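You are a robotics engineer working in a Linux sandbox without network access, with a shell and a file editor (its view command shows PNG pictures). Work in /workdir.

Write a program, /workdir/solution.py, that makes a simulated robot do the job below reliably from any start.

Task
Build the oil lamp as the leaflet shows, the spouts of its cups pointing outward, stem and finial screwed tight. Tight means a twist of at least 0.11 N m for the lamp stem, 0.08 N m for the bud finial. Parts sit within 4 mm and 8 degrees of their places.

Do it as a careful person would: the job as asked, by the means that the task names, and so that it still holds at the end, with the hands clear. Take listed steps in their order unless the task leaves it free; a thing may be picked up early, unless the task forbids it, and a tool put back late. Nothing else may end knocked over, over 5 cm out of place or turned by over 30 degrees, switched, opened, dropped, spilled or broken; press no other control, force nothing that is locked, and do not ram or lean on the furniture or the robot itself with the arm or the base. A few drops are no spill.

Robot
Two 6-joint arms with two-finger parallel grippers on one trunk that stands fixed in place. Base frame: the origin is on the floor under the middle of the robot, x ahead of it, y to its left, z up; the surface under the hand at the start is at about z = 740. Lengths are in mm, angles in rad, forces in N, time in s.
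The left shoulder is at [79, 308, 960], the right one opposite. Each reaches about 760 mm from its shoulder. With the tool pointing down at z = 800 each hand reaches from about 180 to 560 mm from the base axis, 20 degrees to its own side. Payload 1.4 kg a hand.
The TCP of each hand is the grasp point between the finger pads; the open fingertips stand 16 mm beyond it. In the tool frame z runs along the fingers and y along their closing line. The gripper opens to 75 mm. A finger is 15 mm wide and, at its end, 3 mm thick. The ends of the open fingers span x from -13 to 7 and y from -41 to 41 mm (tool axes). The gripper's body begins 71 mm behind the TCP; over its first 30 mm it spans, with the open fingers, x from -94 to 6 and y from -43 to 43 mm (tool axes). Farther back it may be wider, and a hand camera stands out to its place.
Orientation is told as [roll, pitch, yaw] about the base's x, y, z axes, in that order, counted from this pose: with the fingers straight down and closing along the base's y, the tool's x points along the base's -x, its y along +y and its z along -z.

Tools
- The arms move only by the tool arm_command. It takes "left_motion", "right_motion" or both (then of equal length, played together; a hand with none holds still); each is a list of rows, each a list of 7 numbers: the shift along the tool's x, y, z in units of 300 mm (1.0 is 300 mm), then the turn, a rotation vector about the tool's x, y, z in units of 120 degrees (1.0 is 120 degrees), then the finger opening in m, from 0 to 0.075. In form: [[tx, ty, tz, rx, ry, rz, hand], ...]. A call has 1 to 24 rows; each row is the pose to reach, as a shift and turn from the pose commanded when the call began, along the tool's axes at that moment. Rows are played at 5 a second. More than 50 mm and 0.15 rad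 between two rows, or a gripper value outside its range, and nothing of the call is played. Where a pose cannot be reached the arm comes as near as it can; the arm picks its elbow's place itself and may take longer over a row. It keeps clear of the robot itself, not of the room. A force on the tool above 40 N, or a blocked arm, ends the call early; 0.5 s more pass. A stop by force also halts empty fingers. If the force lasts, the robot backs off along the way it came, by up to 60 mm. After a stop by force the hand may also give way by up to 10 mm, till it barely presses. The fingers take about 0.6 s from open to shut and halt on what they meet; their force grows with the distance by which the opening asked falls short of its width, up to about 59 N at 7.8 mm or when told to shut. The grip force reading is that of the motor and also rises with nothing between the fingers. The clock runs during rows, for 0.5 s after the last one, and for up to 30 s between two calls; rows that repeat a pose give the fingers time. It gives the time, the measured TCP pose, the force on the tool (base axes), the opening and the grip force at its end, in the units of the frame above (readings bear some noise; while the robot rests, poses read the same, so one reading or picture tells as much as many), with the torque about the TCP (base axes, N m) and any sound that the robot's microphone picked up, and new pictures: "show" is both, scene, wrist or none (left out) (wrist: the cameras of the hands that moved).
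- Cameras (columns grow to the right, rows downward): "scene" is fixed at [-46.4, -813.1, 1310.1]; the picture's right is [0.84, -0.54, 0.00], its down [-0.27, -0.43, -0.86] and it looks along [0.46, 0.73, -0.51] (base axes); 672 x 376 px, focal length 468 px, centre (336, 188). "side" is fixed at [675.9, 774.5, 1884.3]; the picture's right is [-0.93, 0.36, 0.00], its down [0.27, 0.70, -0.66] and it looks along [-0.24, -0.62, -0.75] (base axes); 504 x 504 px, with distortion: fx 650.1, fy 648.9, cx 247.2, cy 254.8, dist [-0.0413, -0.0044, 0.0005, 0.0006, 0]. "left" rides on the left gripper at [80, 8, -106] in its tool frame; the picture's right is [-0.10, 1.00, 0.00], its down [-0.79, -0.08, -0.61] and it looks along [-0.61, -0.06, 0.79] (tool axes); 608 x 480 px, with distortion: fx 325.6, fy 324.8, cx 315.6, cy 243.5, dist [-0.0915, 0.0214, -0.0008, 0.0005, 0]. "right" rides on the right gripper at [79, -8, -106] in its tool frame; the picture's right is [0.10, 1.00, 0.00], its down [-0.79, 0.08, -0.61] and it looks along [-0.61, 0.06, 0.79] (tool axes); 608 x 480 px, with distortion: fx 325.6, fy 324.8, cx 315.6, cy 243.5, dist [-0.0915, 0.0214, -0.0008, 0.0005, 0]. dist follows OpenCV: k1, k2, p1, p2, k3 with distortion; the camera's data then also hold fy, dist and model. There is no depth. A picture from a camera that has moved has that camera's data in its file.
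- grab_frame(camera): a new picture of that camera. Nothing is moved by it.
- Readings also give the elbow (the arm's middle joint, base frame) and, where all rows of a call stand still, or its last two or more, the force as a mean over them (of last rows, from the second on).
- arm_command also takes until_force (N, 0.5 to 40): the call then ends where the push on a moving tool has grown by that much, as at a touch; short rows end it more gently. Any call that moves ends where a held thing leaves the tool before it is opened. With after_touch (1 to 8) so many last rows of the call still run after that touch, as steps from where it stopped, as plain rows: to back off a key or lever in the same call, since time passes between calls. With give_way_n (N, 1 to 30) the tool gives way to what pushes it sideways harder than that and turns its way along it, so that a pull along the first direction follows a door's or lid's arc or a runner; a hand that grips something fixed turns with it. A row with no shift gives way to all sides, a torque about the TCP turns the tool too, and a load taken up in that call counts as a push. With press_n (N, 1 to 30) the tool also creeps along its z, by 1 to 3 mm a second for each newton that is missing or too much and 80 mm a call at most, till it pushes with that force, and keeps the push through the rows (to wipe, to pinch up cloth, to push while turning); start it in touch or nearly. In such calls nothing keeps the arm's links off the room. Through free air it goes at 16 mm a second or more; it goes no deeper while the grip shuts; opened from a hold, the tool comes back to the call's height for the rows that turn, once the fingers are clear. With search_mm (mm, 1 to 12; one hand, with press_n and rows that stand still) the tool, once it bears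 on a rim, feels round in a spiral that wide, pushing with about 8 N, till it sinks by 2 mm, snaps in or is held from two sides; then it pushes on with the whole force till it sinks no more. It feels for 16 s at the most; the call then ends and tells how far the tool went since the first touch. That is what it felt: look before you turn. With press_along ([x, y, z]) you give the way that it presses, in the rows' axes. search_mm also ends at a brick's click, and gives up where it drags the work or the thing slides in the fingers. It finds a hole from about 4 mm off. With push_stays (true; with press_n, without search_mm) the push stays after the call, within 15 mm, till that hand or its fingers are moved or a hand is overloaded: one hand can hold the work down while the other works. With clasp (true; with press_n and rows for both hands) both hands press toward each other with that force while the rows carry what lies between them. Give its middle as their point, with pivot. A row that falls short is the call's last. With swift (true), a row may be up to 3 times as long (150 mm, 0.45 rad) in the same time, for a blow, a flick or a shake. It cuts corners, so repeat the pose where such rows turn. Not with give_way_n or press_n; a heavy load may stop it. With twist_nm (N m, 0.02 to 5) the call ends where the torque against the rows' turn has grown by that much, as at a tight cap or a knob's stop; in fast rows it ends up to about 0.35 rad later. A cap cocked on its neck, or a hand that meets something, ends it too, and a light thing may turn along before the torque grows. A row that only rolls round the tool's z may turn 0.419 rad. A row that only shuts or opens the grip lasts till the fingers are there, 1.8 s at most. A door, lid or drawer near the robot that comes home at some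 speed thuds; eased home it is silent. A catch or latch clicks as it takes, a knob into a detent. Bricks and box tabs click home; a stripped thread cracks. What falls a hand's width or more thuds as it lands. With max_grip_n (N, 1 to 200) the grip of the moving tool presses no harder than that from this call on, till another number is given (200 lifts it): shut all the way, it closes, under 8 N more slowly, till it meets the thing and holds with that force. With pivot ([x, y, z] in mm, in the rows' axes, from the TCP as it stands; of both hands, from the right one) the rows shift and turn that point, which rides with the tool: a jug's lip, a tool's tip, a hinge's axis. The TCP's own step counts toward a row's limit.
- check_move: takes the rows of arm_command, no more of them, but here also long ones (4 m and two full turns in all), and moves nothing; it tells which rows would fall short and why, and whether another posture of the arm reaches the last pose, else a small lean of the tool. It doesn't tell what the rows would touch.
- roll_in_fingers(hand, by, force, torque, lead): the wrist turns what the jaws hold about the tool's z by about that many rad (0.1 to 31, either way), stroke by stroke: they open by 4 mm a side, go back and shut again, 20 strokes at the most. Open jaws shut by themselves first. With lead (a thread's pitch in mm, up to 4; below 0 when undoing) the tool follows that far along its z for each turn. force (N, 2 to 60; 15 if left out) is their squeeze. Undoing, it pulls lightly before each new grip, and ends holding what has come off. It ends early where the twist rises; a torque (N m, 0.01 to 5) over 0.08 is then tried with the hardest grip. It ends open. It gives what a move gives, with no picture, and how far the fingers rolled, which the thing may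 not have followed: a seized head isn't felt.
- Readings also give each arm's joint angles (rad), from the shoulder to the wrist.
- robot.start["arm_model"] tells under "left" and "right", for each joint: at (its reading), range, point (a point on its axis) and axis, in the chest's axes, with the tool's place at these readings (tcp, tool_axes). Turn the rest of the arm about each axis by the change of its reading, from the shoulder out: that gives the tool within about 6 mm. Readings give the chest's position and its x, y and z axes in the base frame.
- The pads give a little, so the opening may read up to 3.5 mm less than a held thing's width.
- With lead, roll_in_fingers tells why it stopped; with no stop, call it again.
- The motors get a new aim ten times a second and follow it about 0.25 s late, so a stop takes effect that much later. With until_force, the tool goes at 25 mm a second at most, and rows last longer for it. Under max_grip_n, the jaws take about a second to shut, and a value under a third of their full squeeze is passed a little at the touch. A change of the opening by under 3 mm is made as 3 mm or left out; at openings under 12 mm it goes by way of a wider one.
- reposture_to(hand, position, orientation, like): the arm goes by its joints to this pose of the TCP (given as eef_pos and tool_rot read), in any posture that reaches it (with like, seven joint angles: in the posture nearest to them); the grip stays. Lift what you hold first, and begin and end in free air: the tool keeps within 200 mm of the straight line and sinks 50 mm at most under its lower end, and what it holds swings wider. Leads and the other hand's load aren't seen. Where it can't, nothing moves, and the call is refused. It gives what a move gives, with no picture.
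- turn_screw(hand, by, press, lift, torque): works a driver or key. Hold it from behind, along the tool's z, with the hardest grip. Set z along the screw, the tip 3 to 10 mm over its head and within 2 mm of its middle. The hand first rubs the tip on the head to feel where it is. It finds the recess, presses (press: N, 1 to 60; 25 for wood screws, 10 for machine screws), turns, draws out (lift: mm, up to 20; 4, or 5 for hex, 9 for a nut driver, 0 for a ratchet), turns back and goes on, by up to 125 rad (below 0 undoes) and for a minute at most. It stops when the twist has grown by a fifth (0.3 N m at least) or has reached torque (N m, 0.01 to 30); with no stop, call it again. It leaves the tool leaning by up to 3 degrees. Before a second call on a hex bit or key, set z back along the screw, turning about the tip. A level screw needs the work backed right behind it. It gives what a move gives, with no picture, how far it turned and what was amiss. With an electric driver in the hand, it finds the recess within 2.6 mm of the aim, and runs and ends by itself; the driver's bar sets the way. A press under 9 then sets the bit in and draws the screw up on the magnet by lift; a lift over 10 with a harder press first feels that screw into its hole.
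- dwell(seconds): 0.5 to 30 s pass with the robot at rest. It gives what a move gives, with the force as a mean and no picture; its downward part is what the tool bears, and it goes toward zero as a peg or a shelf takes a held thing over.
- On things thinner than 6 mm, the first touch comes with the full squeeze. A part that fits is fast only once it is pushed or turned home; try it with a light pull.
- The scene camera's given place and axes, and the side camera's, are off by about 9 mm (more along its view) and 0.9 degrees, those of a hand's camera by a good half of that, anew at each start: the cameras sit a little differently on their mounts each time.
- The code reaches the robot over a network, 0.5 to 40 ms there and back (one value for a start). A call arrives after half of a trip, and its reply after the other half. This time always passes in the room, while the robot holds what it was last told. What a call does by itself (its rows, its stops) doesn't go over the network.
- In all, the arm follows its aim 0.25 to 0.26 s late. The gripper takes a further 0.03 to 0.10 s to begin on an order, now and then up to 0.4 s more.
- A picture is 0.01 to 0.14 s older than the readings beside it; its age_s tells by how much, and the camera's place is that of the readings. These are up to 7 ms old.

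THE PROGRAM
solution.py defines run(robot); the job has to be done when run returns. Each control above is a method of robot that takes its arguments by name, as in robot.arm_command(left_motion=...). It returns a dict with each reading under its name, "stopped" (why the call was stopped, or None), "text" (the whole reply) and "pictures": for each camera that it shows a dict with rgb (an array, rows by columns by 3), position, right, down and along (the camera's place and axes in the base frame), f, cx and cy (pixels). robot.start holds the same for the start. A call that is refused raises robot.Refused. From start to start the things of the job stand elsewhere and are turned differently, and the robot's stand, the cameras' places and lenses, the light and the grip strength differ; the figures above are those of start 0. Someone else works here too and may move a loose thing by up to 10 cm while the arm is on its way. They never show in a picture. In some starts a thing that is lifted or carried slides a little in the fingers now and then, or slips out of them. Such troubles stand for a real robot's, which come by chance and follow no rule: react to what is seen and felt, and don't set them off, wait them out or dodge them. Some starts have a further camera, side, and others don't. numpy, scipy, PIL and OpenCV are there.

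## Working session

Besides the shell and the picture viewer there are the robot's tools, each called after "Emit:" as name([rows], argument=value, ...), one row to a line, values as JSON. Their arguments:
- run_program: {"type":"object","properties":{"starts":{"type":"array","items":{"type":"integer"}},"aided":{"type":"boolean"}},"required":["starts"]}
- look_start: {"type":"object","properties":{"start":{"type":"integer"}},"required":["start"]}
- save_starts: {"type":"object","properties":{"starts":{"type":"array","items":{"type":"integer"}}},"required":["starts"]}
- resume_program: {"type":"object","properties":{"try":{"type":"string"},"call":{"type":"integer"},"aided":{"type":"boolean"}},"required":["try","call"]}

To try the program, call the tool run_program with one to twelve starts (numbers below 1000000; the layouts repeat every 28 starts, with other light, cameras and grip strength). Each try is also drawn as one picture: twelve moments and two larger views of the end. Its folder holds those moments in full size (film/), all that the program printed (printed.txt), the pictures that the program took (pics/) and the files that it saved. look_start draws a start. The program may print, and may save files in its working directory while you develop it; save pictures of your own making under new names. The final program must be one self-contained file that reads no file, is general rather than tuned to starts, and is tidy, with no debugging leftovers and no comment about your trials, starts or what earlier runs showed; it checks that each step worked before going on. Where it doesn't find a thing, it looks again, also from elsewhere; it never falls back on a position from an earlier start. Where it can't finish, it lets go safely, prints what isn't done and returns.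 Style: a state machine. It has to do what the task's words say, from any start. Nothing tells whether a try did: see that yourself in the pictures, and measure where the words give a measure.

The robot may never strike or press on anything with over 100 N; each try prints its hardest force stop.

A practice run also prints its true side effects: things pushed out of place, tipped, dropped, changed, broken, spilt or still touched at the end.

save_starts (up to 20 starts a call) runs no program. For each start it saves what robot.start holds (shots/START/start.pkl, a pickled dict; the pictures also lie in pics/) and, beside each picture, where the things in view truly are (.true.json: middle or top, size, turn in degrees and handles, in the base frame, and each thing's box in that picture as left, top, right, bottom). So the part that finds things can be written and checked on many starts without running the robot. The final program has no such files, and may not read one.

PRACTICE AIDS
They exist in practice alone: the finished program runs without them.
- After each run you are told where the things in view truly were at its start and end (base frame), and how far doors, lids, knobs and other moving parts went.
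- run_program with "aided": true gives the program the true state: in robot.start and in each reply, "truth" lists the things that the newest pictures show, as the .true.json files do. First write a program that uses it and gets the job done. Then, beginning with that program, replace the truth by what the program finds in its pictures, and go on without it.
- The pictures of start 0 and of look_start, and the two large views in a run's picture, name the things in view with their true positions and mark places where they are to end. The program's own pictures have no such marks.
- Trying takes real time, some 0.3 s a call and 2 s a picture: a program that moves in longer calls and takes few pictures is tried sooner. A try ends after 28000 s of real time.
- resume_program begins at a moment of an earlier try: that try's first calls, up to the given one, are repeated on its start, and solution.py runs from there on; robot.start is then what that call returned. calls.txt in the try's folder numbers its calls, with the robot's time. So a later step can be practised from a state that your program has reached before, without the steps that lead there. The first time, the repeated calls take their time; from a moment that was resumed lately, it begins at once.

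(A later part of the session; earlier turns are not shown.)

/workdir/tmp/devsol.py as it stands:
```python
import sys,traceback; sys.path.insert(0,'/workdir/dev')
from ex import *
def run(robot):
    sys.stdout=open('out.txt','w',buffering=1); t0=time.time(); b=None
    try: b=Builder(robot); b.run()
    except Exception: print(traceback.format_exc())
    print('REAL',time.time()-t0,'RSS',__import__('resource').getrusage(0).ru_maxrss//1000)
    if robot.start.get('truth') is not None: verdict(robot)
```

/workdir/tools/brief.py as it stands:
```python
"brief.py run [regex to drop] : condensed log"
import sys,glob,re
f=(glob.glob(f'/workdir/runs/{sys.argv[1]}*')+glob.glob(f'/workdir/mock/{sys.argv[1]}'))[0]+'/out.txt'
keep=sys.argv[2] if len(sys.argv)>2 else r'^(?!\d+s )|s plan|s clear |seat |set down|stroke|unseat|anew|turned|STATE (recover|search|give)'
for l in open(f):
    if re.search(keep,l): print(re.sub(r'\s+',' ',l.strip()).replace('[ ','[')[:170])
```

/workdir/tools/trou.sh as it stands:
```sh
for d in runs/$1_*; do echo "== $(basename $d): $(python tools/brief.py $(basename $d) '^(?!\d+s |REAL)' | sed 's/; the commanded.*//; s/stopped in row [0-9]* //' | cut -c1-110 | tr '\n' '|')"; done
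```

```bash
cd /workdir && cp tmp/devsol.py solution.py && cat src/80_states.py
```

```text
# ---------------------------------------------------------------------------------------------
# The job
# ---------------------------------------------------------------------------------------------

HARD = 3.0
PATIENCE = 24


class Builder(Fitting):
    """The state machine. Each state is a method that does its step, checks it, and gives the next state."""

    def __init__(self, robot):
        super().__init__(robot)
        self.troubles = (Interrupted, robot.Refused, ValueError, IndexError, cv2.error)
        self.grasp = self.fitting = self.angle = self.seat = self.roll = self.lost_at = None
        self.direct = self.cleared = False
        self.best_progress = self.attempts = self.refits = self.turns = 0

    def run(self):
        state = self.survey
        while state:
            note("STATE", None, [], state.__name__)  #DEV
            try:
                state = state()
            except self.troubles as trouble:
                print(f"{state.__name__}: {trouble}")
                if not isinstance(trouble, Interrupted): print(__import__("traceback").format_exc())  #DEV
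                self.attempts += 2
                state = self.recover
            if state and self.attempts > PATIENCE:
                state = self.give_up

    @property
    def holder(self):
        return next((hand for hand in self.hands if hand.part), None)

    def slack_screw(self):
        return next((part for part in self.bench.fitted if part.kind.thread and not part.tight), None)

    def next_kind(self):
        return next((kind for kind in LEAFLET_ORDER if self.bench.free_seats(kind)), None)

    def all_picks(self, parts, bench):
        return np.array([self.pick_efforts(part, bench.obstacles(part)) for part in parts])

    def needs_new_grip(self, hand):
        """Whether the held part has slid far or has failed to go in, while there may be room to lay it down."""
        slid = self.attempts < 4 and norm((inv(PADS) @ hand.held @ self.grasp.pose @ PADS)[:3, 3]) > 16
        return (slid or self.refits > 2) and self.cramped < 2

    def lamp_turns(self):
        """The angles by which the lamp may be turned, the least first, each with its cost."""
        steps = range(-18, 0) if self.bench.fitted_of(STEMS) else [*range(-10, 0), *range(1, 11)]
        return [(step * 18 * DEG, 0.8 + 0.1 * abs(step) + 0.4 * self.turns) for step in sorted(steps, key=abs)]

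    def way_to_uncover(self, parts, cost):
        """Whether turning the lamp, or drawing it away, would free one of these parts; sets the angle and the site."""
        bench = self.bench
        away = min(((bench.lamp.middle - part.middle) * [1, 1, 0] for part in parts), key=norm)
        if norm(away) > 170 or self.attempts < 2:
            return False
        then, self.angle = min((self.all_picks(parts, bench.turned(angle)).min() + bother, angle)
                               for angle, bother in self.lamp_turns()[:8])
        note("uncover", None, [], cost, then, self.angle / DEG, away)  #DEV
        if then > 2 * HARD:
            sites = bench.lamp.pose[:3, 3] + 25 * toward(heading(away) + np.array([0, 45, -45, 80, -80]) * DEG)
            bench.site = sites[bench.on_board(sites, 55).argmax()]
        return then < cost or not np.isfinite(cost)

    def choose_site(self):
        """Chooses where to build: where the lamp stands, unless a place nearby is much easier to reach."""
        bench = self.bench
        here = standing(place_of(bench.lamp.pose))[:3, 3]
        spots = apply(bench.board, np.mgrid[-90:91:10, -300:61:10, :1].reshape(3, -1).T)
        spots = np.r_[[here], spots[norm(spots - (bench.board @ RACK_SEATS[0])[:3, 3]) > 150]]
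        near, far = np.sort([norm((spots - hand.shoulder)[:, :2]) for hand in self.hands], 0)
        racker = min(self.hands, key=lambda hand: norm((bench.board @ RACK[1])[:3, 3] - hand.shoulder))
        costs = (np.maximum(norm((spots - racker.shoulder)[:, :2]) - 390, 0) / 100) ** 2
        costs += (np.maximum(near - 400, 0) / 100) ** 2
        costs += (np.clip(far - 430, 0, 150) / 150) ** 2 + (np.maximum(330 - spots[:, 0], 0) / 30) ** 2
        costs += norm(spots - here) / 350 + 1.0 * (norm(spots - here) > 0)
        costs += sum(0.4 * (norm((spots - part.middle)[:, :2]) < 135) for part in bench.loose if part.kind is not ARMS)
        bench.site = spots[costs.argmin() if not bench.fitted else 0]
        note("site", None, [], here, bench.site, costs[0], costs.min())  #DEV

    # States

    def survey(self):
        """Finds the base, calibrates both arms on it, and maps the bench."""
        first = self.find_lamp()
        self.places = self.places or [place_of(self.bench.lamp.pose)]
        for hand in sorted(self.hands, key=lambda hand: hand is not first):
            self.calibrate_hand(hand, 7)
        if not any(hand.calibrated for hand in self.hands):
            raise Interrupted("the base shows too badly to calibrate an arm on it")
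        self.map_furniture()
        self.explore()
        self.map_furniture()
        self.choose_site()
        return self.choose

    def search(self):
        """Looks for the parts whose places are not known."""
        self.explore(self.lost_at)
        self.lost_at = None
        if self.missing(FINIALS) > 0 and self.bench.fitted_of(DISHES):
            self.look_in_dish()
        lacking = [kind.name for kind in LEAFLET_ORDER if self.missing(kind) > 0]
        if lacking:
            print("not found:", ", ".join(lacking))
            self.attempts += 6
        return self.choose

    def choose(self):
        """Decides what the leaflet asks for next, and how to go about it."""
        progress = len(self.bench.fitted) + sum(part.tight for part in self.bench.fitted)
        self.attempts += 1
        if progress > self.best_progress:
            self.best_progress, self.attempts, self.turns = progress, 0, 0
            self.vain_looks, self.rest_spots, self.cramped = [], [], 0
        kind = self.next_kind()
        if self.slack_screw():
            return self.tighten
        if not kind:
            return self.inspect
        if not self.loose_of(kind) or self.lost_at is not None:
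            return self.search
        return self.plan if self.cleared else self.clear

    def clear(self):
        """Picks out a part that might roll off the board, or could hardly be taken from under the lamp's arms later."""
        bench = self.bench
        urgency = {part: (not bench.may_roll_off(part), norm(part.middle - bench.site)) for part in bench.loose}
        for part in sorted(bench.loose, key=urgency.get):
            if bench.may_roll_off(part) or part.kind is not ARMS and norm(part.middle - bench.site) < 240:
                now, later = (self.pick_efforts(part, bench.obstacles(part, later=later)) for later in (False, True))
                if bench.may_roll_off(part) and self.attempts < 6 or later.min() > now.min() + 1:
                    self.fitting = self.fitting_efforts(part.kind, bench).min(-1).clip(max=20)
                    onward = self.roadmap(part, self.fitting)[2]
                    grasps = [self.best_grasp([part], (now + onward[..., None])[None]),
                              *self.skew_grasps(part, self.fitting)]
                    self.grasp, self.direct = min(grasps, key=lambda grasp: grasp.cost), False
                    note("clear", None, [], part.kind.name, part.middle, now.min(), later.min(), self.grasp.cost)  #DEV
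                    if np.isfinite(self.grasp.cost):
                        self.attempts -= 1
                        return self.pick
        self.cleared, self.angle = True, 0
        return self.turn if norm(bench.site - bench.lamp.pose[:3, 3]) > 30 else self.choose

    def plan(self):
        """Picks a part and a grasp, and weighs turning the lamp or laying the part elsewhere first."""
        kind, bench = self.next_kind(), self.bench
        parts = self.loose_of(kind)
        picks, fitting = self.all_picks(parts, bench), self.fitting_efforts(kind, bench)
        if picks.min() > HARD and self.way_to_uncover(parts, picks.min()):
            return self.turn
        self.grasp, self.direct, self.angle = self.best_grasp(parts, picks + fitting), True, 0
        cost, best_fitting = self.grasp.cost, fitting
        for angle, bother in self.lamp_turns() if kind.count > 1 and np.isfinite(picks.min()) else []:
            if cost > bother + kind.hold_costs.min() + 0.3:
                fitted = self.fitting_efforts(kind, bench.turned(angle)) + bother
                best_fitting = np.minimum(best_fitting, fitted)
                if (picks + fitted).min() < cost:
                    cost, self.angle = (picks + fitted).min(), angle
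        self.fitting = best_fitting.min(-1)
        if cost > DETOUR + self.fitting.min() + 0.5:
            onward = self.roadmap(parts[picks.min((1, 2, 3)).argmin()], self.fitting)[2]
            detour = self.best_grasp(parts, picks + onward[..., None])
            if detour.cost < cost:
                cost, self.grasp, self.direct, self.angle = detour.cost, detour, False, 0
        for part in parts if cost > HARD else []:
            for skew in self.skew_grasps(part, self.fitting):
                if skew.cost < cost:
                    cost, self.grasp, self.direct, self.angle = skew.cost, skew, False, 0
        note("plan", None, [], kind.name, self.grasp.part.middle, self.grasp.hand.name, self.direct, self.angle / DEG, cost, picks.min(), fitting.min(), self.grasp.skew)  #DEV
        if not np.isfinite(cost):
            self.lost_at = parts[0].middle
            bench.loose.remove(parts[0])
            raise Interrupted(f"no hand can take the {kind.name} as it lies")
        return self.turn if self.angle else self.pick

    def turn(self):
        self.turns += bool(self.angle)
        self.move_lamp(self.angle)
        return self.choose

    def pick(self):
        """Looks at the part from close by, and takes it if it lies as planned."""
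        grasp = self.grasp
        self.lost_at, planned = grasp.part.middle, self.tool_for(grasp)
        self.vain_looks.append((self.tool_for(grasp, 30) @ grasp.hand.mount())[:3, 3])
        part = self.examine(self.approach(grasp), grasp.part)
        if part.kind.round or part.kind is CUPS and not self.direct and self.attempts > 4:
            grasp = grasp._replace(pose=spin(heading((inv(part.pose) @ grasp.part.pose)[:3, 0])) @ grasp.pose)
        tools = np.array([planned, part.pose @ grasp.pose])
        self.lost_at, change = None, step_of(inv(tools[0]) @ tools[1])
        grounded = np.array([self.bench.grounding(grasp.part), self.bench.grounding(part)]) @ tools
        before, now = effort(grasp.hand, grounded, grasp.opening, self.bench.obstacles(part))
        moved = norm(change[:3]) > 16 or norm(change[3:]) > 12 * DEG
        if part.kind is not grasp.part.kind or moved or now > before + 2.5 and self.attempts < 6:
            note("replan", None, [], change, before, now)  #DEV
            self.vain_looks.pop()
            self.attempts += 0.5
            return self.choose
        self.grasp = grasp._replace(part=part)
        self.close_on(self.grasp)
        self.lift(self.grasp)
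        self.vain_looks.pop()
        self.refits = 0
        return self.carry if self.direct else self.lay_down

    def lay_down(self):
        self.set_down(self.holder, self.fitting)
        return self.choose

    def carry(self):
        """Brings the held part to a seat, unless it needs a new grip first."""
        hand = self.holder
        cost, self.seat, self.roll = self.best_seat(hand)
        note("seat", None, [], hand.part.kind.name, hand.name, self.seat, cost, self.roll / DEG, lean_of(self.over(hand, self.seat, 0, self.roll) @ DOWN) / DEG, "slide", norm((inv(PADS) @ hand.held @ self.grasp.pose @ PADS)[:3, 3]))  #DEV
        self.refits += 1
        if not np.isfinite(cost) or self.needs_new_grip(hand):
            return self.lay_down
        self.present(hand, self.seat, self.roll)
        return self.lay_down if self.needs_new_grip(hand) else self.mount

    def mount(self):
        """Puts the held part in its seat."""
        hand = self.holder
        part = hand.part
        self.insert(hand, self.seat, self.roll)
        self.seated(part, self.seat)
        self.leave(hand, part)
        return self.choose

    def tighten(self):
        self.screw(self.slack_screw())
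        return self.choose

    def inspect(self):
        """Looks the finished lamp over, and takes the hands away."""
        self.check_lamp(min(self.hands, key=lambda hand: hand in self.away))
        for hand in self.hands:
            self.park(hand)
        print("The lamp is built.")

    def recover(self):
        """Gets the working hand clear, and looks again at the lamp."""
        hand = self.holder or min(self.hands, key=lambda hand: hand in self.away)
        self.withdraw(hand)
        if self.bench.site is None:
            return self.survey
        self.check_lamp(hand)
        if hand.part:
            return self.carry if self.direct else self.lay_down
        return self.choose

    def give_up(self):
        """Puts down what is held, takes the hands away and tells what is not done."""
        for hand in sorted(self.hands, key=lambda hand: not hand.part):
            for step in (self.withdraw, self.lay_aside, self.lay_below, self.park):
                with contextlib.suppress(*self.troubles):
                    step(hand)
        undone = [f"{len(self.bench.free_seats(kind))} x {kind.name} not fitted"
                  for kind in LEAFLET_ORDER if self.bench.free_seats(kind)]
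        undone += [f"{part.kind.name} not tight" for part in [self.slack_screw()] if part]
        print("Not done:", "; ".join(undone) or "the last look at the lamp")
        self.attempts = 0

    # Recovery

    def withdraw(self, hand):
        """Backs a hand off from whatever it was doing, and notices if it has lost its part."""
        if hand.part and hand.grip(0) < 0.5 * hand.width:
            print(f"the {hand.part.kind.name} has fallen")
            self.lost_at, hand.part = hand.tool[:3, 3], None
        with contextlib.suppress(Interrupted):
            if hand.part:
                hand.sync()
                hand.line(shift(0, 0, hand.part.kind.depth + 10) @ hand.tool, 6, touching=True)
            elif self.bench.obstacles().clearance(hand.tool, hand_balls(hand)) < 15:
                self.let_go(hand)

    def lay_aside(self, hand):
        if hand.part:
            self.set_down(hand, self.fitting)

    def lay_below(self, hand):
        """Lowers a part that has found no better place onto whatever is under it, and lets go."""
        if hand.part:
            way = shift(np.outer(np.arange(0, 400, 3), -Z)) @ hand.tool
            free = (self.bench.obstacles().clearance(way, hand_balls(hand)) > 0) & (hand.joints_for(way)[1] > 0)
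            hand.line(way[free.argmin()], 5, touching=True)
            self.let_go(hand)

    def look_in_dish(self):
        """Looks whether the finial has fallen into the dish, where it does not stand out by its colour."""
        dish = self.bench.pose_of(self.bench.fitted_of(DISHES)[0])
        hand = min(self.hands, key=lambda hand: norm(dish[:3, 3] - hand.shoulder))
        tools = self.outlooks(hand, dish[:3, 3], (170, 200, 230), np.arange(-80, 81, 20), (-36, -24, -12, 0, 12), 970)
        steepness = unit((tools @ hand.mount())[:, :3, 3] - dish[:3, 3])[:, 2]
        view = self.look_from(hand, tools[np.argmax(steepness + 0.1 * RNG.normal(size=len(tools)))])
        self.see_lamp(view, 5)
        guesses = self.bench.pose_of(self.bench.fitted_of(DISHES)[0]) @ IN_DISH.reshape(-1, 4, 4)
        parts = [self.judge(view, FINIALS, guess, self.bench.lamp_shapes(), 3, 0.1) for guess in guesses]
        part = max(parts, key=lambda each: each.merit)
        note("dish", view, [(FINIAL, part.pose)] + self.bench.lamp_shapes(), np.sort([p.merit for p in parts])[::-1][:8], step_of(inv(dish) @ part.pose))  #DEV
        if part.merit > SEEN:
            self.enlist(part)

    def check_lamp(self, hand):
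        """Finds the lamp anew, and makes sure from two sides that the parts on it are in their seats."""
        bench, views = self.bench, []
        for yaws in ((-45, -25, 0), (45, 25)):
            target = apply(bench.lamp.pose, 90 * Z)
            tools = self.outlooks(hand, target, (220, 260, 300, 350), yaws, (0, 12, 24, 36), 930)
            if len(tools):
                distance = norm((tools @ hand.mount())[:, :3, 3] - bench.lamp.middle)
                views.append(self.look_from(hand, tools[np.argmin(hand.strain(tools) + distance / 200)]))
                try:
                    self.see_lamp(views[-1], 6, (0, -12, 12, -72, 72, -144, 144))
                except Interrupted:
                    self.find_lamp(hand)
                    self.choose_site()
                    self.cleared, views = False, []
        kind = self.next_kind()
        if views and kind and (kind.count > 1 or self.missing(kind) > 0):
            self.find_seated(kind, views)
        last = bench.fitted[-1].kind if bench.fitted else None
        for part in [part for part in bench.fitted if part.kind in (last, CUPS) and not part.tight]:
            if views and not self.sits(part, views):
                self.lost_at = bench.pose_of(part)[:3, 3]
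                self.unseat(views[-1], part)


def run(robot):
    Builder(robot).run()
```

Emit:
run_program(starts=[451,455,474,467,469,476,477,462])

```text
start 451: the program ran to its end; ended at 1370 s after 896 calls; force stops 0; side effects: none; picture: runs/064_start451/film.png
truly, at the start (base frame, mm): lamp arm middle [504.0, 384.0, 780.0], turned 0.0 degrees; oil cup middle [395.0, 185.0, 762.0], turned 12.0 degrees; lamp arm middle [504.0, 342.0, 780.0], turned 0.0 degrees; oil cup middle [375.0, -347.0, 753.0], turned -82.0 degrees; lamp arm middle [504.0, 300.0, 780.0], turned 0.0 degrees; oil cup middle [655.0, -85.0, 757.0], turned -94.0 degrees; lamp arm middle [504.0, 258.0, 780.0], turned 0.0 degrees; oil cup middle [602.0, 47.0, 762.0], turned -31.0 degrees; lamp arm middle [504.0, 216.0, 780.0], turned 0.0 degrees; oil cup middle [436.0, -147.0, 762.0], turned 164.0 degrees; locking collar middle [650.0, 152.0, 753.0], turned -104.0 degrees; top dish middle [484.0, -344.0, 755.0], turned -65.0 degrees; lamp stem middle [319.0, 27.0, 760.0], turned -14.0 degrees; bud finial middle [500.0, -166.0, 760.0], turned -139.0 degrees; red pill case middle [380.0, 675.0, 749.0], turned 90.0 degrees; brass paperweight middle [470.0, 675.0, 748.0], turned 100.0 degrees
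truly, at the end (base frame, mm): lamp arm middle [381.0, -10.0, 821.0], turned -76.0 degrees; oil cup middle [284.0, -3.0, 844.0], turned -149.0 degrees; lamp arm middle [426.0, 43.0, 821.0], turned -4.0 degrees; oil cup middle [390.0, -46.0, 844.0], turned -77.0 degrees; lamp arm middle [317.0, 17.0, 821.0], turned -148.0 degrees; oil cup middle [403.0, 137.0, 844.0], turned 68.0 degrees; lamp arm middle [389.0, 102.0, 821.0], turned 68.0 degrees; oil cup middle [464.0, 40.0, 844.0], turned -4.0 degrees; lamp arm middle [322.0, 86.0, 821.0], turned 140.0 degrees; oil cup middle [293.0, 110.0, 844.0], turned 140.0 degrees; locking collar middle [367.0, 47.0, 844.0], turned -148.0 degrees; top dish middle [367.0, 48.0, 920.0], turned 62.0 degrees; lamp stem middle [367.0, 48.0, 897.0], turned -70.0 degrees; bud finial middle [367.0, 48.0, 954.0], turned 122.0 degrees; red pill case middle [380.0, 675.0, 749.0], turned 90.0 degrees; brass paperweight middle [470.0, 675.0, 748.0], turned 100.0 degrees

start 455: the program ran to its end; ended at 1632 s after 1031 calls; force stops 0; side effects: none; picture: runs/064_start455/film.png
truly, at the start (base frame, mm): lamp arm middle [454.0, 334.0, 780.0], turned 0.0 degrees; oil cup middle [424.0, -111.0, 762.0], turned -179.0 degrees; lamp arm middle [454.0, 292.0, 780.0], turned 0.0 degrees; oil cup middle [306.0, 4.0, 762.0], turned 115.0 degrees; lamp arm middle [454.0, 250.0, 780.0], turned 0.0 degrees; oil cup middle [320.0, -194.0, 762.0], turned 16.0 degrees; lamp arm middle [454.0, 208.0, 780.0], turned 0.0 degrees; oil cup middle [595.0, -175.0, 757.0], turned -98.0 degrees; lamp arm middle [454.0, 166.0, 780.0], turned 0.0 degrees; oil cup middle [384.0, -314.0, 762.0], turned -172.0 degrees; locking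 collar middle [593.0, 129.0, 753.0], turned -69.0 degrees; top dish middle [552.0, -333.0, 761.0], turned 17.0 degrees; lamp stem middle [303.0, 243.0, 760.0], turned 103.0 degrees; bud finial middle [522.0, 116.0, 760.0], turned -98.0 degrees; red pill case middle [330.0, 625.0, 749.0], turned 90.0 degrees; brass paperweight middle [420.0, 625.0, 748.0], turned 100.0 degrees
truly, at the end (base frame, mm): lamp arm middle [400.0, 69.0, 821.0], turned 30.0 degrees; oil cup middle [329.0, 134.0, 844.0], turned 102.0 degrees; lamp arm middle [291.0, 46.0, 821.0], turned 174.0 degrees; oil cup middle [433.0, 88.0, 844.0], turned 29.0 degrees; lamp arm middle [337.0, 97.0, 821.0], turned 102.0 degrees; oil cup middle [421.0, -26.0, 844.0], turned -43.0 degrees; lamp arm middle [325.0, -15.0, 821.0], turned -114.0 degrees; oil cup middle [309.0, -49.0, 844.0], turned -114.0 degrees; lamp arm middle [393.0, -1.0, 821.0], turned -42.0 degrees; oil cup middle [253.0, 50.0, 844.0], turned 174.0 degrees; locking collar middle [348.0, 39.0, 844.0], turned 76.0 degrees; top dish middle [349.0, 40.0, 920.0], turned 58.0 degrees; lamp stem middle [349.0, 39.0, 897.0], turned -134.0 degrees; bud finial middle [349.0, 39.0, 954.0], turned 3.0 degrees; red pill case middle [330.0, 625.0, 749.0], turned 90.0 degrees; brass paperweight middle [420.0, 625.0, 748.0], turned 100.0 degrees

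start 474: the program ran to its end; ended at 1580 s after 1005 calls; force stops 0; side effects: none; picture: runs/064_start474/film.png
truly, at the start (base frame, mm): lamp arm middle [554.0, 334.0, 780.0], turned 0.0 degrees; oil cup middle [704.0, -191.0, 756.0], turned -89.0 degrees; lamp arm middle [554.0, 292.0, 780.0], turned 0.0 degrees; oil cup middle [374.0, 42.0, 762.0], turned 146.0 degrees; lamp arm middle [554.0, 250.0, 780.0], turned 0.0 degrees; oil cup middle [635.0, -97.0, 762.0], turned 18.0 degrees; lamp arm middle [554.0, 208.0, 780.0], turned 0.0 degrees; oil cup middle [416.0, -388.0, 753.0], turned 22.0 degrees; lamp arm middle [554.0, 166.0, 780.0], turned 0.0 degrees; oil cup middle [686.0, -354.0, 758.0], turned -149.0 degrees; locking collar middle [468.0, 181.0, 757.0], turned 87.0 degrees; top dish middle [509.0, -155.0, 761.0], turned 34.0 degrees; lamp stem middle [379.0, 172.0, 760.0], turned 54.0 degrees; bud finial middle [497.0, -253.0, 760.0], turned 168.0 degrees; red pill case middle [430.0, 625.0, 749.0], turned 90.0 degrees; brass paperweight middle [520.0, 625.0, 748.0], turned 100.0 degrees
truly, at the end (base frame, mm): lamp arm middle [375.0, 11.0, 821.0], turned -143.0 degrees; oil cup middle [449.0, 140.0, 844.0], turned 74.0 degrees; lamp arm middle [480.0, 48.0, 821.0], turned 1.0 degrees; oil cup middle [344.0, -12.0, 844.0], turned -143.0 degrees; lamp arm middle [441.0, -9.0, 821.0], turned -71.0 degrees; oil cup middle [518.0, 50.0, 844.0], turned 1.0 degrees; lamp arm middle [438.0, 103.0, 821.0], turned 73.0 degrees; oil cup middle [454.0, -44.0, 844.0], turned -71.0 degrees; lamp arm middle [373.0, 80.0, 821.0], turned 145.0 degrees; oil cup middle [342.0, 102.0, 844.0], turned 146.0 degrees; locking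 collar middle [421.0, 46.0, 844.0], turned 39.0 degrees; top dish middle [422.0, 47.0, 920.0], turned -25.0 degrees; lamp stem middle [421.0, 47.0, 897.0], turned 27.0 degrees; bud finial middle [421.0, 47.0, 954.0], turned 97.0 degrees; red pill case middle [430.0, 625.0, 749.0], turned 90.0 degrees; brass paperweight middle [520.0, 625.0, 748.0], turned 100.0 degrees
truly, parts that move: brown mailer right front ear turns from 90 (shut) to 0 (open) degrees: -0 at the start, -0 to -0 on the way, -0 at the end

start 467: the program ran to its end; ended at 1352 s after 928 calls; force stops 1, the hardest at 40 N; side effects: none; picture: runs/064_start467/film.png
truly, at the start (base frame, mm): lamp arm middle [699.0, -156.0, 780.0], turned -45.0 degrees; oil cup middle [171.0, -662.0, 754.0], turned -59.0 degrees; lamp arm middle [669.0, -185.0, 780.0], turned -45.0 degrees; oil cup middle [487.0, -475.0, 762.0], turned -136.0 degrees; lamp arm middle [639.0, -215.0, 780.0], turned -45.0 degrees; oil cup middle [94.0, -529.0, 762.0], turned -154.0 degrees; lamp arm middle [610.0, -245.0, 780.0], turned -45.0 degrees; oil cup middle [223.0, -408.0, 762.0], turned -139.0 degrees; lamp arm middle [580.0, -274.0, 780.0], turned -45.0 degrees; oil cup middle [277.0, -309.0, 762.0], turned -53.0 degrees; locking collar middle [571.0, -65.0, 757.0], turned 12.0 degrees; top dish middle [287.0, -618.0, 761.0], turned -145.0 degrees; lamp stem middle [555.0, -499.0, 754.0], turned -15.0 degrees; bud finial middle [232.0, -692.0, 758.0], turned -121.0 degrees; oil lamp base middle [442.0, -371.0, 805.0], turned -135.0 degrees; red felt board middle [435.0, -364.0, 762.0], turned -135.0 degrees
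truly, at the end (base frame, mm): lamp arm middle [429.0, -319.0, 821.0], turned 99.0 degrees; oil cup middle [508.0, -445.0, 844.0], turned -46.0 degrees; lamp arm middle [381.0, -368.0, 821.0], turned 171.0 degrees; oil cup middle [343.0, -362.0, 844.0], turned 171.0 degrees; lamp arm middle [413.0, -430.0, 821.0], turned -117.0 degrees; oil cup middle [395.0, -464.0, 844.0], turned -117.0 degrees; lamp arm middle [491.0, -350.0, 821.0], turned 27.0 degrees; oil cup middle [423.0, -281.0, 844.0], turned 100.0 degrees; lamp arm middle [481.0, -418.0, 821.0], turned -45.0 degrees; oil cup middle [525.0, -332.0, 844.0], turned 28.0 degrees; locking collar middle [438.0, -377.0, 844.0], turned -41.0 degrees; top dish middle [438.0, -377.0, 920.0], turned -43.0 degrees; lamp stem middle [439.0, -377.0, 897.0], turned 118.0 degrees; bud finial middle [439.0, -377.0, 954.0], turned 87.0 degrees; oil lamp base middle [439.0, -377.0, 805.0], turned -135.0 degrees; red felt board middle [435.0, -364.0, 762.0], turned -135.0 degrees

start 469: the program ran to its end; ended at 1420 s after 852 calls; force stops 0; side effects: none; picture: runs/064_start469/film.png
truly, at the start (base frame, mm): lamp arm middle [504.0, 384.0, 780.0], turned 0.0 degrees; oil cup middle [345.0, 83.0, 762.0], turned -131.0 degrees; lamp arm middle [504.0, 342.0, 780.0], turned 0.0 degrees; oil cup middle [525.0, -218.0, 762.0], turned 105.0 degrees; lamp arm middle [504.0, 300.0, 780.0], turned 0.0 degrees; oil cup middle [580.0, -352.0, 754.0], turned -170.0 degrees; lamp arm middle [504.0, 258.0, 780.0], turned 0.0 degrees; oil cup middle [593.0, -34.0, 762.0], turned 98.0 degrees; lamp arm middle [504.0, 216.0, 780.0], turned 0.0 degrees; oil cup middle [344.0, -30.0, 762.0], turned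 -55.0 degrees; locking collar middle [600.0, 380.0, 757.0], turned -175.0 degrees; top dish middle [400.0, -296.0, 761.0], turned 76.0 degrees; lamp stem middle [532.0, -62.0, 761.0], turned -127.0 degrees; bud finial middle [607.0, 27.0, 760.0], turned 9.0 degrees; red pill case middle [380.0, 675.0, 749.0], turned 90.0 degrees; brass paperweight middle [470.0, 675.0, 748.0], turned 100.0 degrees
truly, at the end (base frame, mm): lamp arm middle [319.0, 136.0, 821.0], turned 147.0 degrees; oil cup middle [393.0, 198.0, 844.0], turned 76.0 degrees; lamp arm middle [323.0, 67.0, 821.0], turned -141.0 degrees; oil cup middle [294.0, 43.0, 844.0], turned -141.0 degrees; lamp arm middle [390.0, 49.0, 821.0], turned -69.0 degrees; oil cup middle [404.0, 14.0, 844.0], turned -69.0 degrees; lamp arm middle [427.0, 108.0, 821.0], turned 3.0 degrees; oil cup middle [287.0, 156.0, 844.0], turned 147.0 degrees; lamp arm middle [384.0, 161.0, 821.0], turned 75.0 degrees; oil cup middle [465.0, 110.0, 844.0], turned 3.0 degrees; locking collar middle [369.0, 104.0, 844.0], turned -167.0 degrees; top dish middle [369.0, 104.0, 920.0], turned 68.0 degrees; lamp stem middle [368.0, 104.0, 897.0], turned 155.0 degrees; bud finial middle [368.0, 104.0, 954.0], turned -105.0 degrees; red pill case middle [380.0, 675.0, 749.0], turned 90.0 degrees; brass paperweight middle [470.0, 675.0, 748.0], turned 100.0 degrees

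start 476: the program ran to its end; ended at 1296 s after 849 calls; force stops 0; side effects: none; picture: runs/064_start476/film.png
truly, at the start (base frame, mm): lamp arm middle [404.0, 234.0, 780.0], turned 0.0 degrees; oil cup middle [233.0, -79.0, 762.0], turned -35.0 degrees; lamp arm middle [404.0, 192.0, 780.0], turned 0.0 degrees; oil cup middle [538.0, -293.0, 754.0], turned 128.0 degrees; lamp arm middle [404.0, 150.0, 780.0], turned 0.0 degrees; oil cup middle [286.0, -332.0, 762.0], turned -45.0 degrees; lamp arm middle [404.0, 108.0, 780.0], turned 0.0 degrees; oil cup middle [263.0, -208.0, 762.0], turned 173.0 degrees; lamp arm middle [404.0, 66.0, 780.0], turned 0.0 degrees; oil cup middle [391.0, -331.0, 762.0], turned 112.0 degrees; locking collar middle [301.0, 123.0, 757.0], turned 175.0 degrees; top dish middle [453.0, -438.0, 761.0], turned -117.0 degrees; lamp stem middle [521.0, -118.0, 758.0], turned -89.0 degrees; bud finial middle [349.0, -474.0, 758.0], turned -115.0 degrees; oil lamp base middle [375.0, -100.0, 805.0], turned -90.0 degrees; red felt board middle [365.0, -100.0, 762.0], turned -90.0 degrees
truly, at the end (base frame, mm): lamp arm middle [316.0, -98.0, 821.0], turned -179.0 degrees; oil cup middle [347.0, -190.0, 844.0], turned -108.0 degrees; lamp arm middle [358.0, -154.0, 821.0], turned -107.0 degrees; oil cup middle [453.0, -39.0, 844.0], turned 37.0 degrees; lamp arm middle [424.0, -131.0, 821.0], turned -35.0 degrees; oil cup middle [455.0, -153.0, 844.0], turned -35.0 degrees; lamp arm middle [356.0, -41.0, 821.0], turned 109.0 degrees; oil cup middle [279.0, -98.0, 844.0], turned -179.0 degrees; lamp arm middle [423.0, -62.0, 821.0], turned 37.0 degrees; oil cup middle [344.0, -5.0, 844.0], turned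 109.0 degrees; locking collar middle [376.0, -97.0, 844.0], turned 44.0 degrees; top dish middle [375.0, -97.0, 920.0], turned -96.0 degrees; lamp stem middle [375.0, -97.0, 897.0], turned -144.0 degrees; bud finial middle [375.0, -97.0, 954.0], turned 76.0 degrees; red pill case middle [280.0, 525.0, 749.0], turned 90.0 degrees; brass paperweight middle [370.0, 525.0, 748.0], turned 100.0 degrees
truly, parts that move: brown mailer right inner wall turns from 90 (shut) to 0 (open) degrees: 0 at the start, 0 to 0 on the way, 0 at the end; brown mailer right front ear turns from 90 (shut) to 0 (open) degrees: -0 at the start, -0 to -0 on the way, -0 at the end

start 477: the program ran to its end; ended at 1322 s after 860 calls; force stops 0; side effects: none; picture: runs/064_start477/film.png
truly, at the start (base frame, mm): lamp arm middle [504.0, 384.0, 780.0], turned 0.0 degrees; oil cup middle [590.0, -65.0, 762.0], turned 84.0 degrees; lamp arm middle [504.0, 342.0, 780.0], turned 0.0 degrees; oil cup middle [435.0, -62.0, 762.0], turned -88.0 degrees; lamp arm middle [504.0, 300.0, 780.0], turned 0.0 degrees; oil cup middle [449.0, -242.0, 762.0], turned -124.0 degrees; lamp arm middle [504.0, 258.0, 780.0], turned 0.0 degrees; oil cup middle [379.0, -139.0, 762.0], turned 116.0 degrees; lamp arm middle [504.0, 216.0, 780.0], turned 0.0 degrees; oil cup middle [387.0, -345.0, 753.0], turned -177.0 degrees; locking collar middle [589.0, 149.0, 757.0], turned -25.0 degrees; top dish middle [607.0, -264.0, 761.0], turned 177.0 degrees; lamp stem middle [706.0, 324.0, 752.0], turned 33.0 degrees; bud finial middle [364.0, 85.0, 760.0], turned 112.0 degrees; red pill case middle [380.0, 675.0, 749.0], turned 90.0 degrees; brass paperweight middle [470.0,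 675.0, 748.0], turned 100.0 degrees
truly, at the end (base frame, mm): lamp arm middle [424.0, 81.0, 821.0], turned 11.0 degrees; oil cup middle [462.0, 88.0, 844.0], turned 11.0 degrees; lamp arm middle [313.0, 94.0, 821.0], turned 155.0 degrees; oil cup middle [378.0, 166.0, 844.0], turned 83.0 degrees; lamp arm middle [326.0, 26.0, 821.0], turned -133.0 degrees; oil cup middle [278.0, 110.0, 844.0], turned 155.0 degrees; lamp arm middle [373.0, 128.0, 821.0], turned 83.0 degrees; oil cup middle [301.0, -2.0, 844.0], turned -133.0 degrees; lamp arm middle [395.0, 18.0, 821.0], turned -61.0 degrees; oil cup middle [413.0, -15.0, 844.0], turned -61.0 degrees; locking collar middle [366.0, 70.0, 844.0], turned -114.0 degrees; top dish middle [366.0, 70.0, 920.0], turned 180.0 degrees; lamp stem middle [366.0, 69.0, 897.0], turned 28.0 degrees; bud finial middle [366.0, 69.0, 954.0], turned 15.0 degrees; red pill case middle [380.0, 675.0, 749.0], turned 90.0 degrees; brass paperweight middle [470.0, 675.0, 748.0], turned 100.0 degrees

start 462: the program ran to its end; ended at 1270 s after 841 calls; force stops 0; side effects: none; picture: runs/064_start462/film.png
truly, at the start (base frame, mm): lamp arm middle [454.0, 284.0, 780.0], turned 0.0 degrees; oil cup middle [411.0, -233.0, 762.0], turned 120.0 degrees; lamp arm middle [454.0, 242.0, 780.0], turned 0.0 degrees; oil cup middle [397.0, -419.0, 762.0], turned -60.0 degrees; lamp arm middle [454.0, 200.0, 780.0], turned 0.0 degrees; oil cup middle [268.0, -331.0, 762.0], turned 133.0 degrees; lamp arm middle [454.0, 158.0, 780.0], turned 0.0 degrees; oil cup middle [395.0, -154.0, 762.0], turned -89.0 degrees; lamp arm middle [454.0, 116.0, 780.0], turned 0.0 degrees; oil cup middle [532.0, -91.0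, 762.0], turned -144.0 degrees; locking collar middle [265.0, -56.0, 757.0], turned -138.0 degrees; top dish middle [537.0, -406.0, 761.0], turned 94.0 degrees; lamp stem middle [252.0, 128.0, 759.0], turned -116.0 degrees; bud finial middle [451.0, -326.0, 760.0], turned 161.0 degrees; oil lamp base middle [425.0, -50.0, 805.0], turned -90.0 degrees; red felt board middle [415.0, -50.0, 762.0], turned -90.0 degrees
truly, at the end (base frame, mm): lamp arm middle [324.0, 50.0, 821.0], turned 98.0 degrees; oil cup middle [236.0, 8.0, 844.0], turned 170.0 degrees; lamp arm middle [385.0, 18.0, 821.0], turned 26.0 degrees; oil cup middle [318.0, 88.0, 844.0], turned 98.0 degrees; lamp arm middle [374.0, -50.0, 821.0], turned -46.0 degrees; oil cup middle [419.0, 35.0, 844.0], turned 26.0 degrees; lamp arm middle [305.0, -61.0, 821.0], turned -118.0 degrees; oil cup middle [287.0, -94.0, 844.0], turned -118.0 degrees; lamp arm middle [274.0, 2.0, 821.0], turned 170.0 degrees; oil cup middle [400.0, -77.0, 844.0], turned -46.0 degrees; locking collar middle [332.0, -8.0, 844.0], turned -5.0 degrees; top dish middle [331.0, -8.0, 920.0], turned 126.0 degrees; lamp stem middle [332.0, -8.0, 897.0], turned -125.0 degrees; bud finial middle [332.0, -8.0, 954.0], turned 125.0 degrees; red pill case middle [330.0, 575.0, 749.0], turned 90.0 degrees; brass paperweight middle [420.0, 575.0, 748.0], turned 100.0 degrees
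```

```bash
cd /workdir && sh tools/trou.sh 064
```

```text
== 064_start451: The lamp is built.|
== 064_start455: pick: (left hand): the held thing left the tool|the arm has fallen|carry: (right hand): the held thing left the tool|the arm has fallen|pick: (left hand): the held thing left the tool|the stem has fallen|pick: (left hand): the held thing left the tool|the stem has fallen|The lamp is built.|
== 064_start462: pick: the cup is not where it was|The lamp is built.|
== 064_start467: The lamp is built.|
== 064_start469: pick: the cup is not where it was|pick: the cup is not where it was|The lamp is built.|
== 064_start474: mount: the cup may not sit in its place|recover: the cup does not sit in its place|lay_down: (right hand): the held thing left the tool|the finial has fallen|The lamp is built.|
== 064_start476: The lamp is built.|
== 064_start477: The lamp is built.|
```

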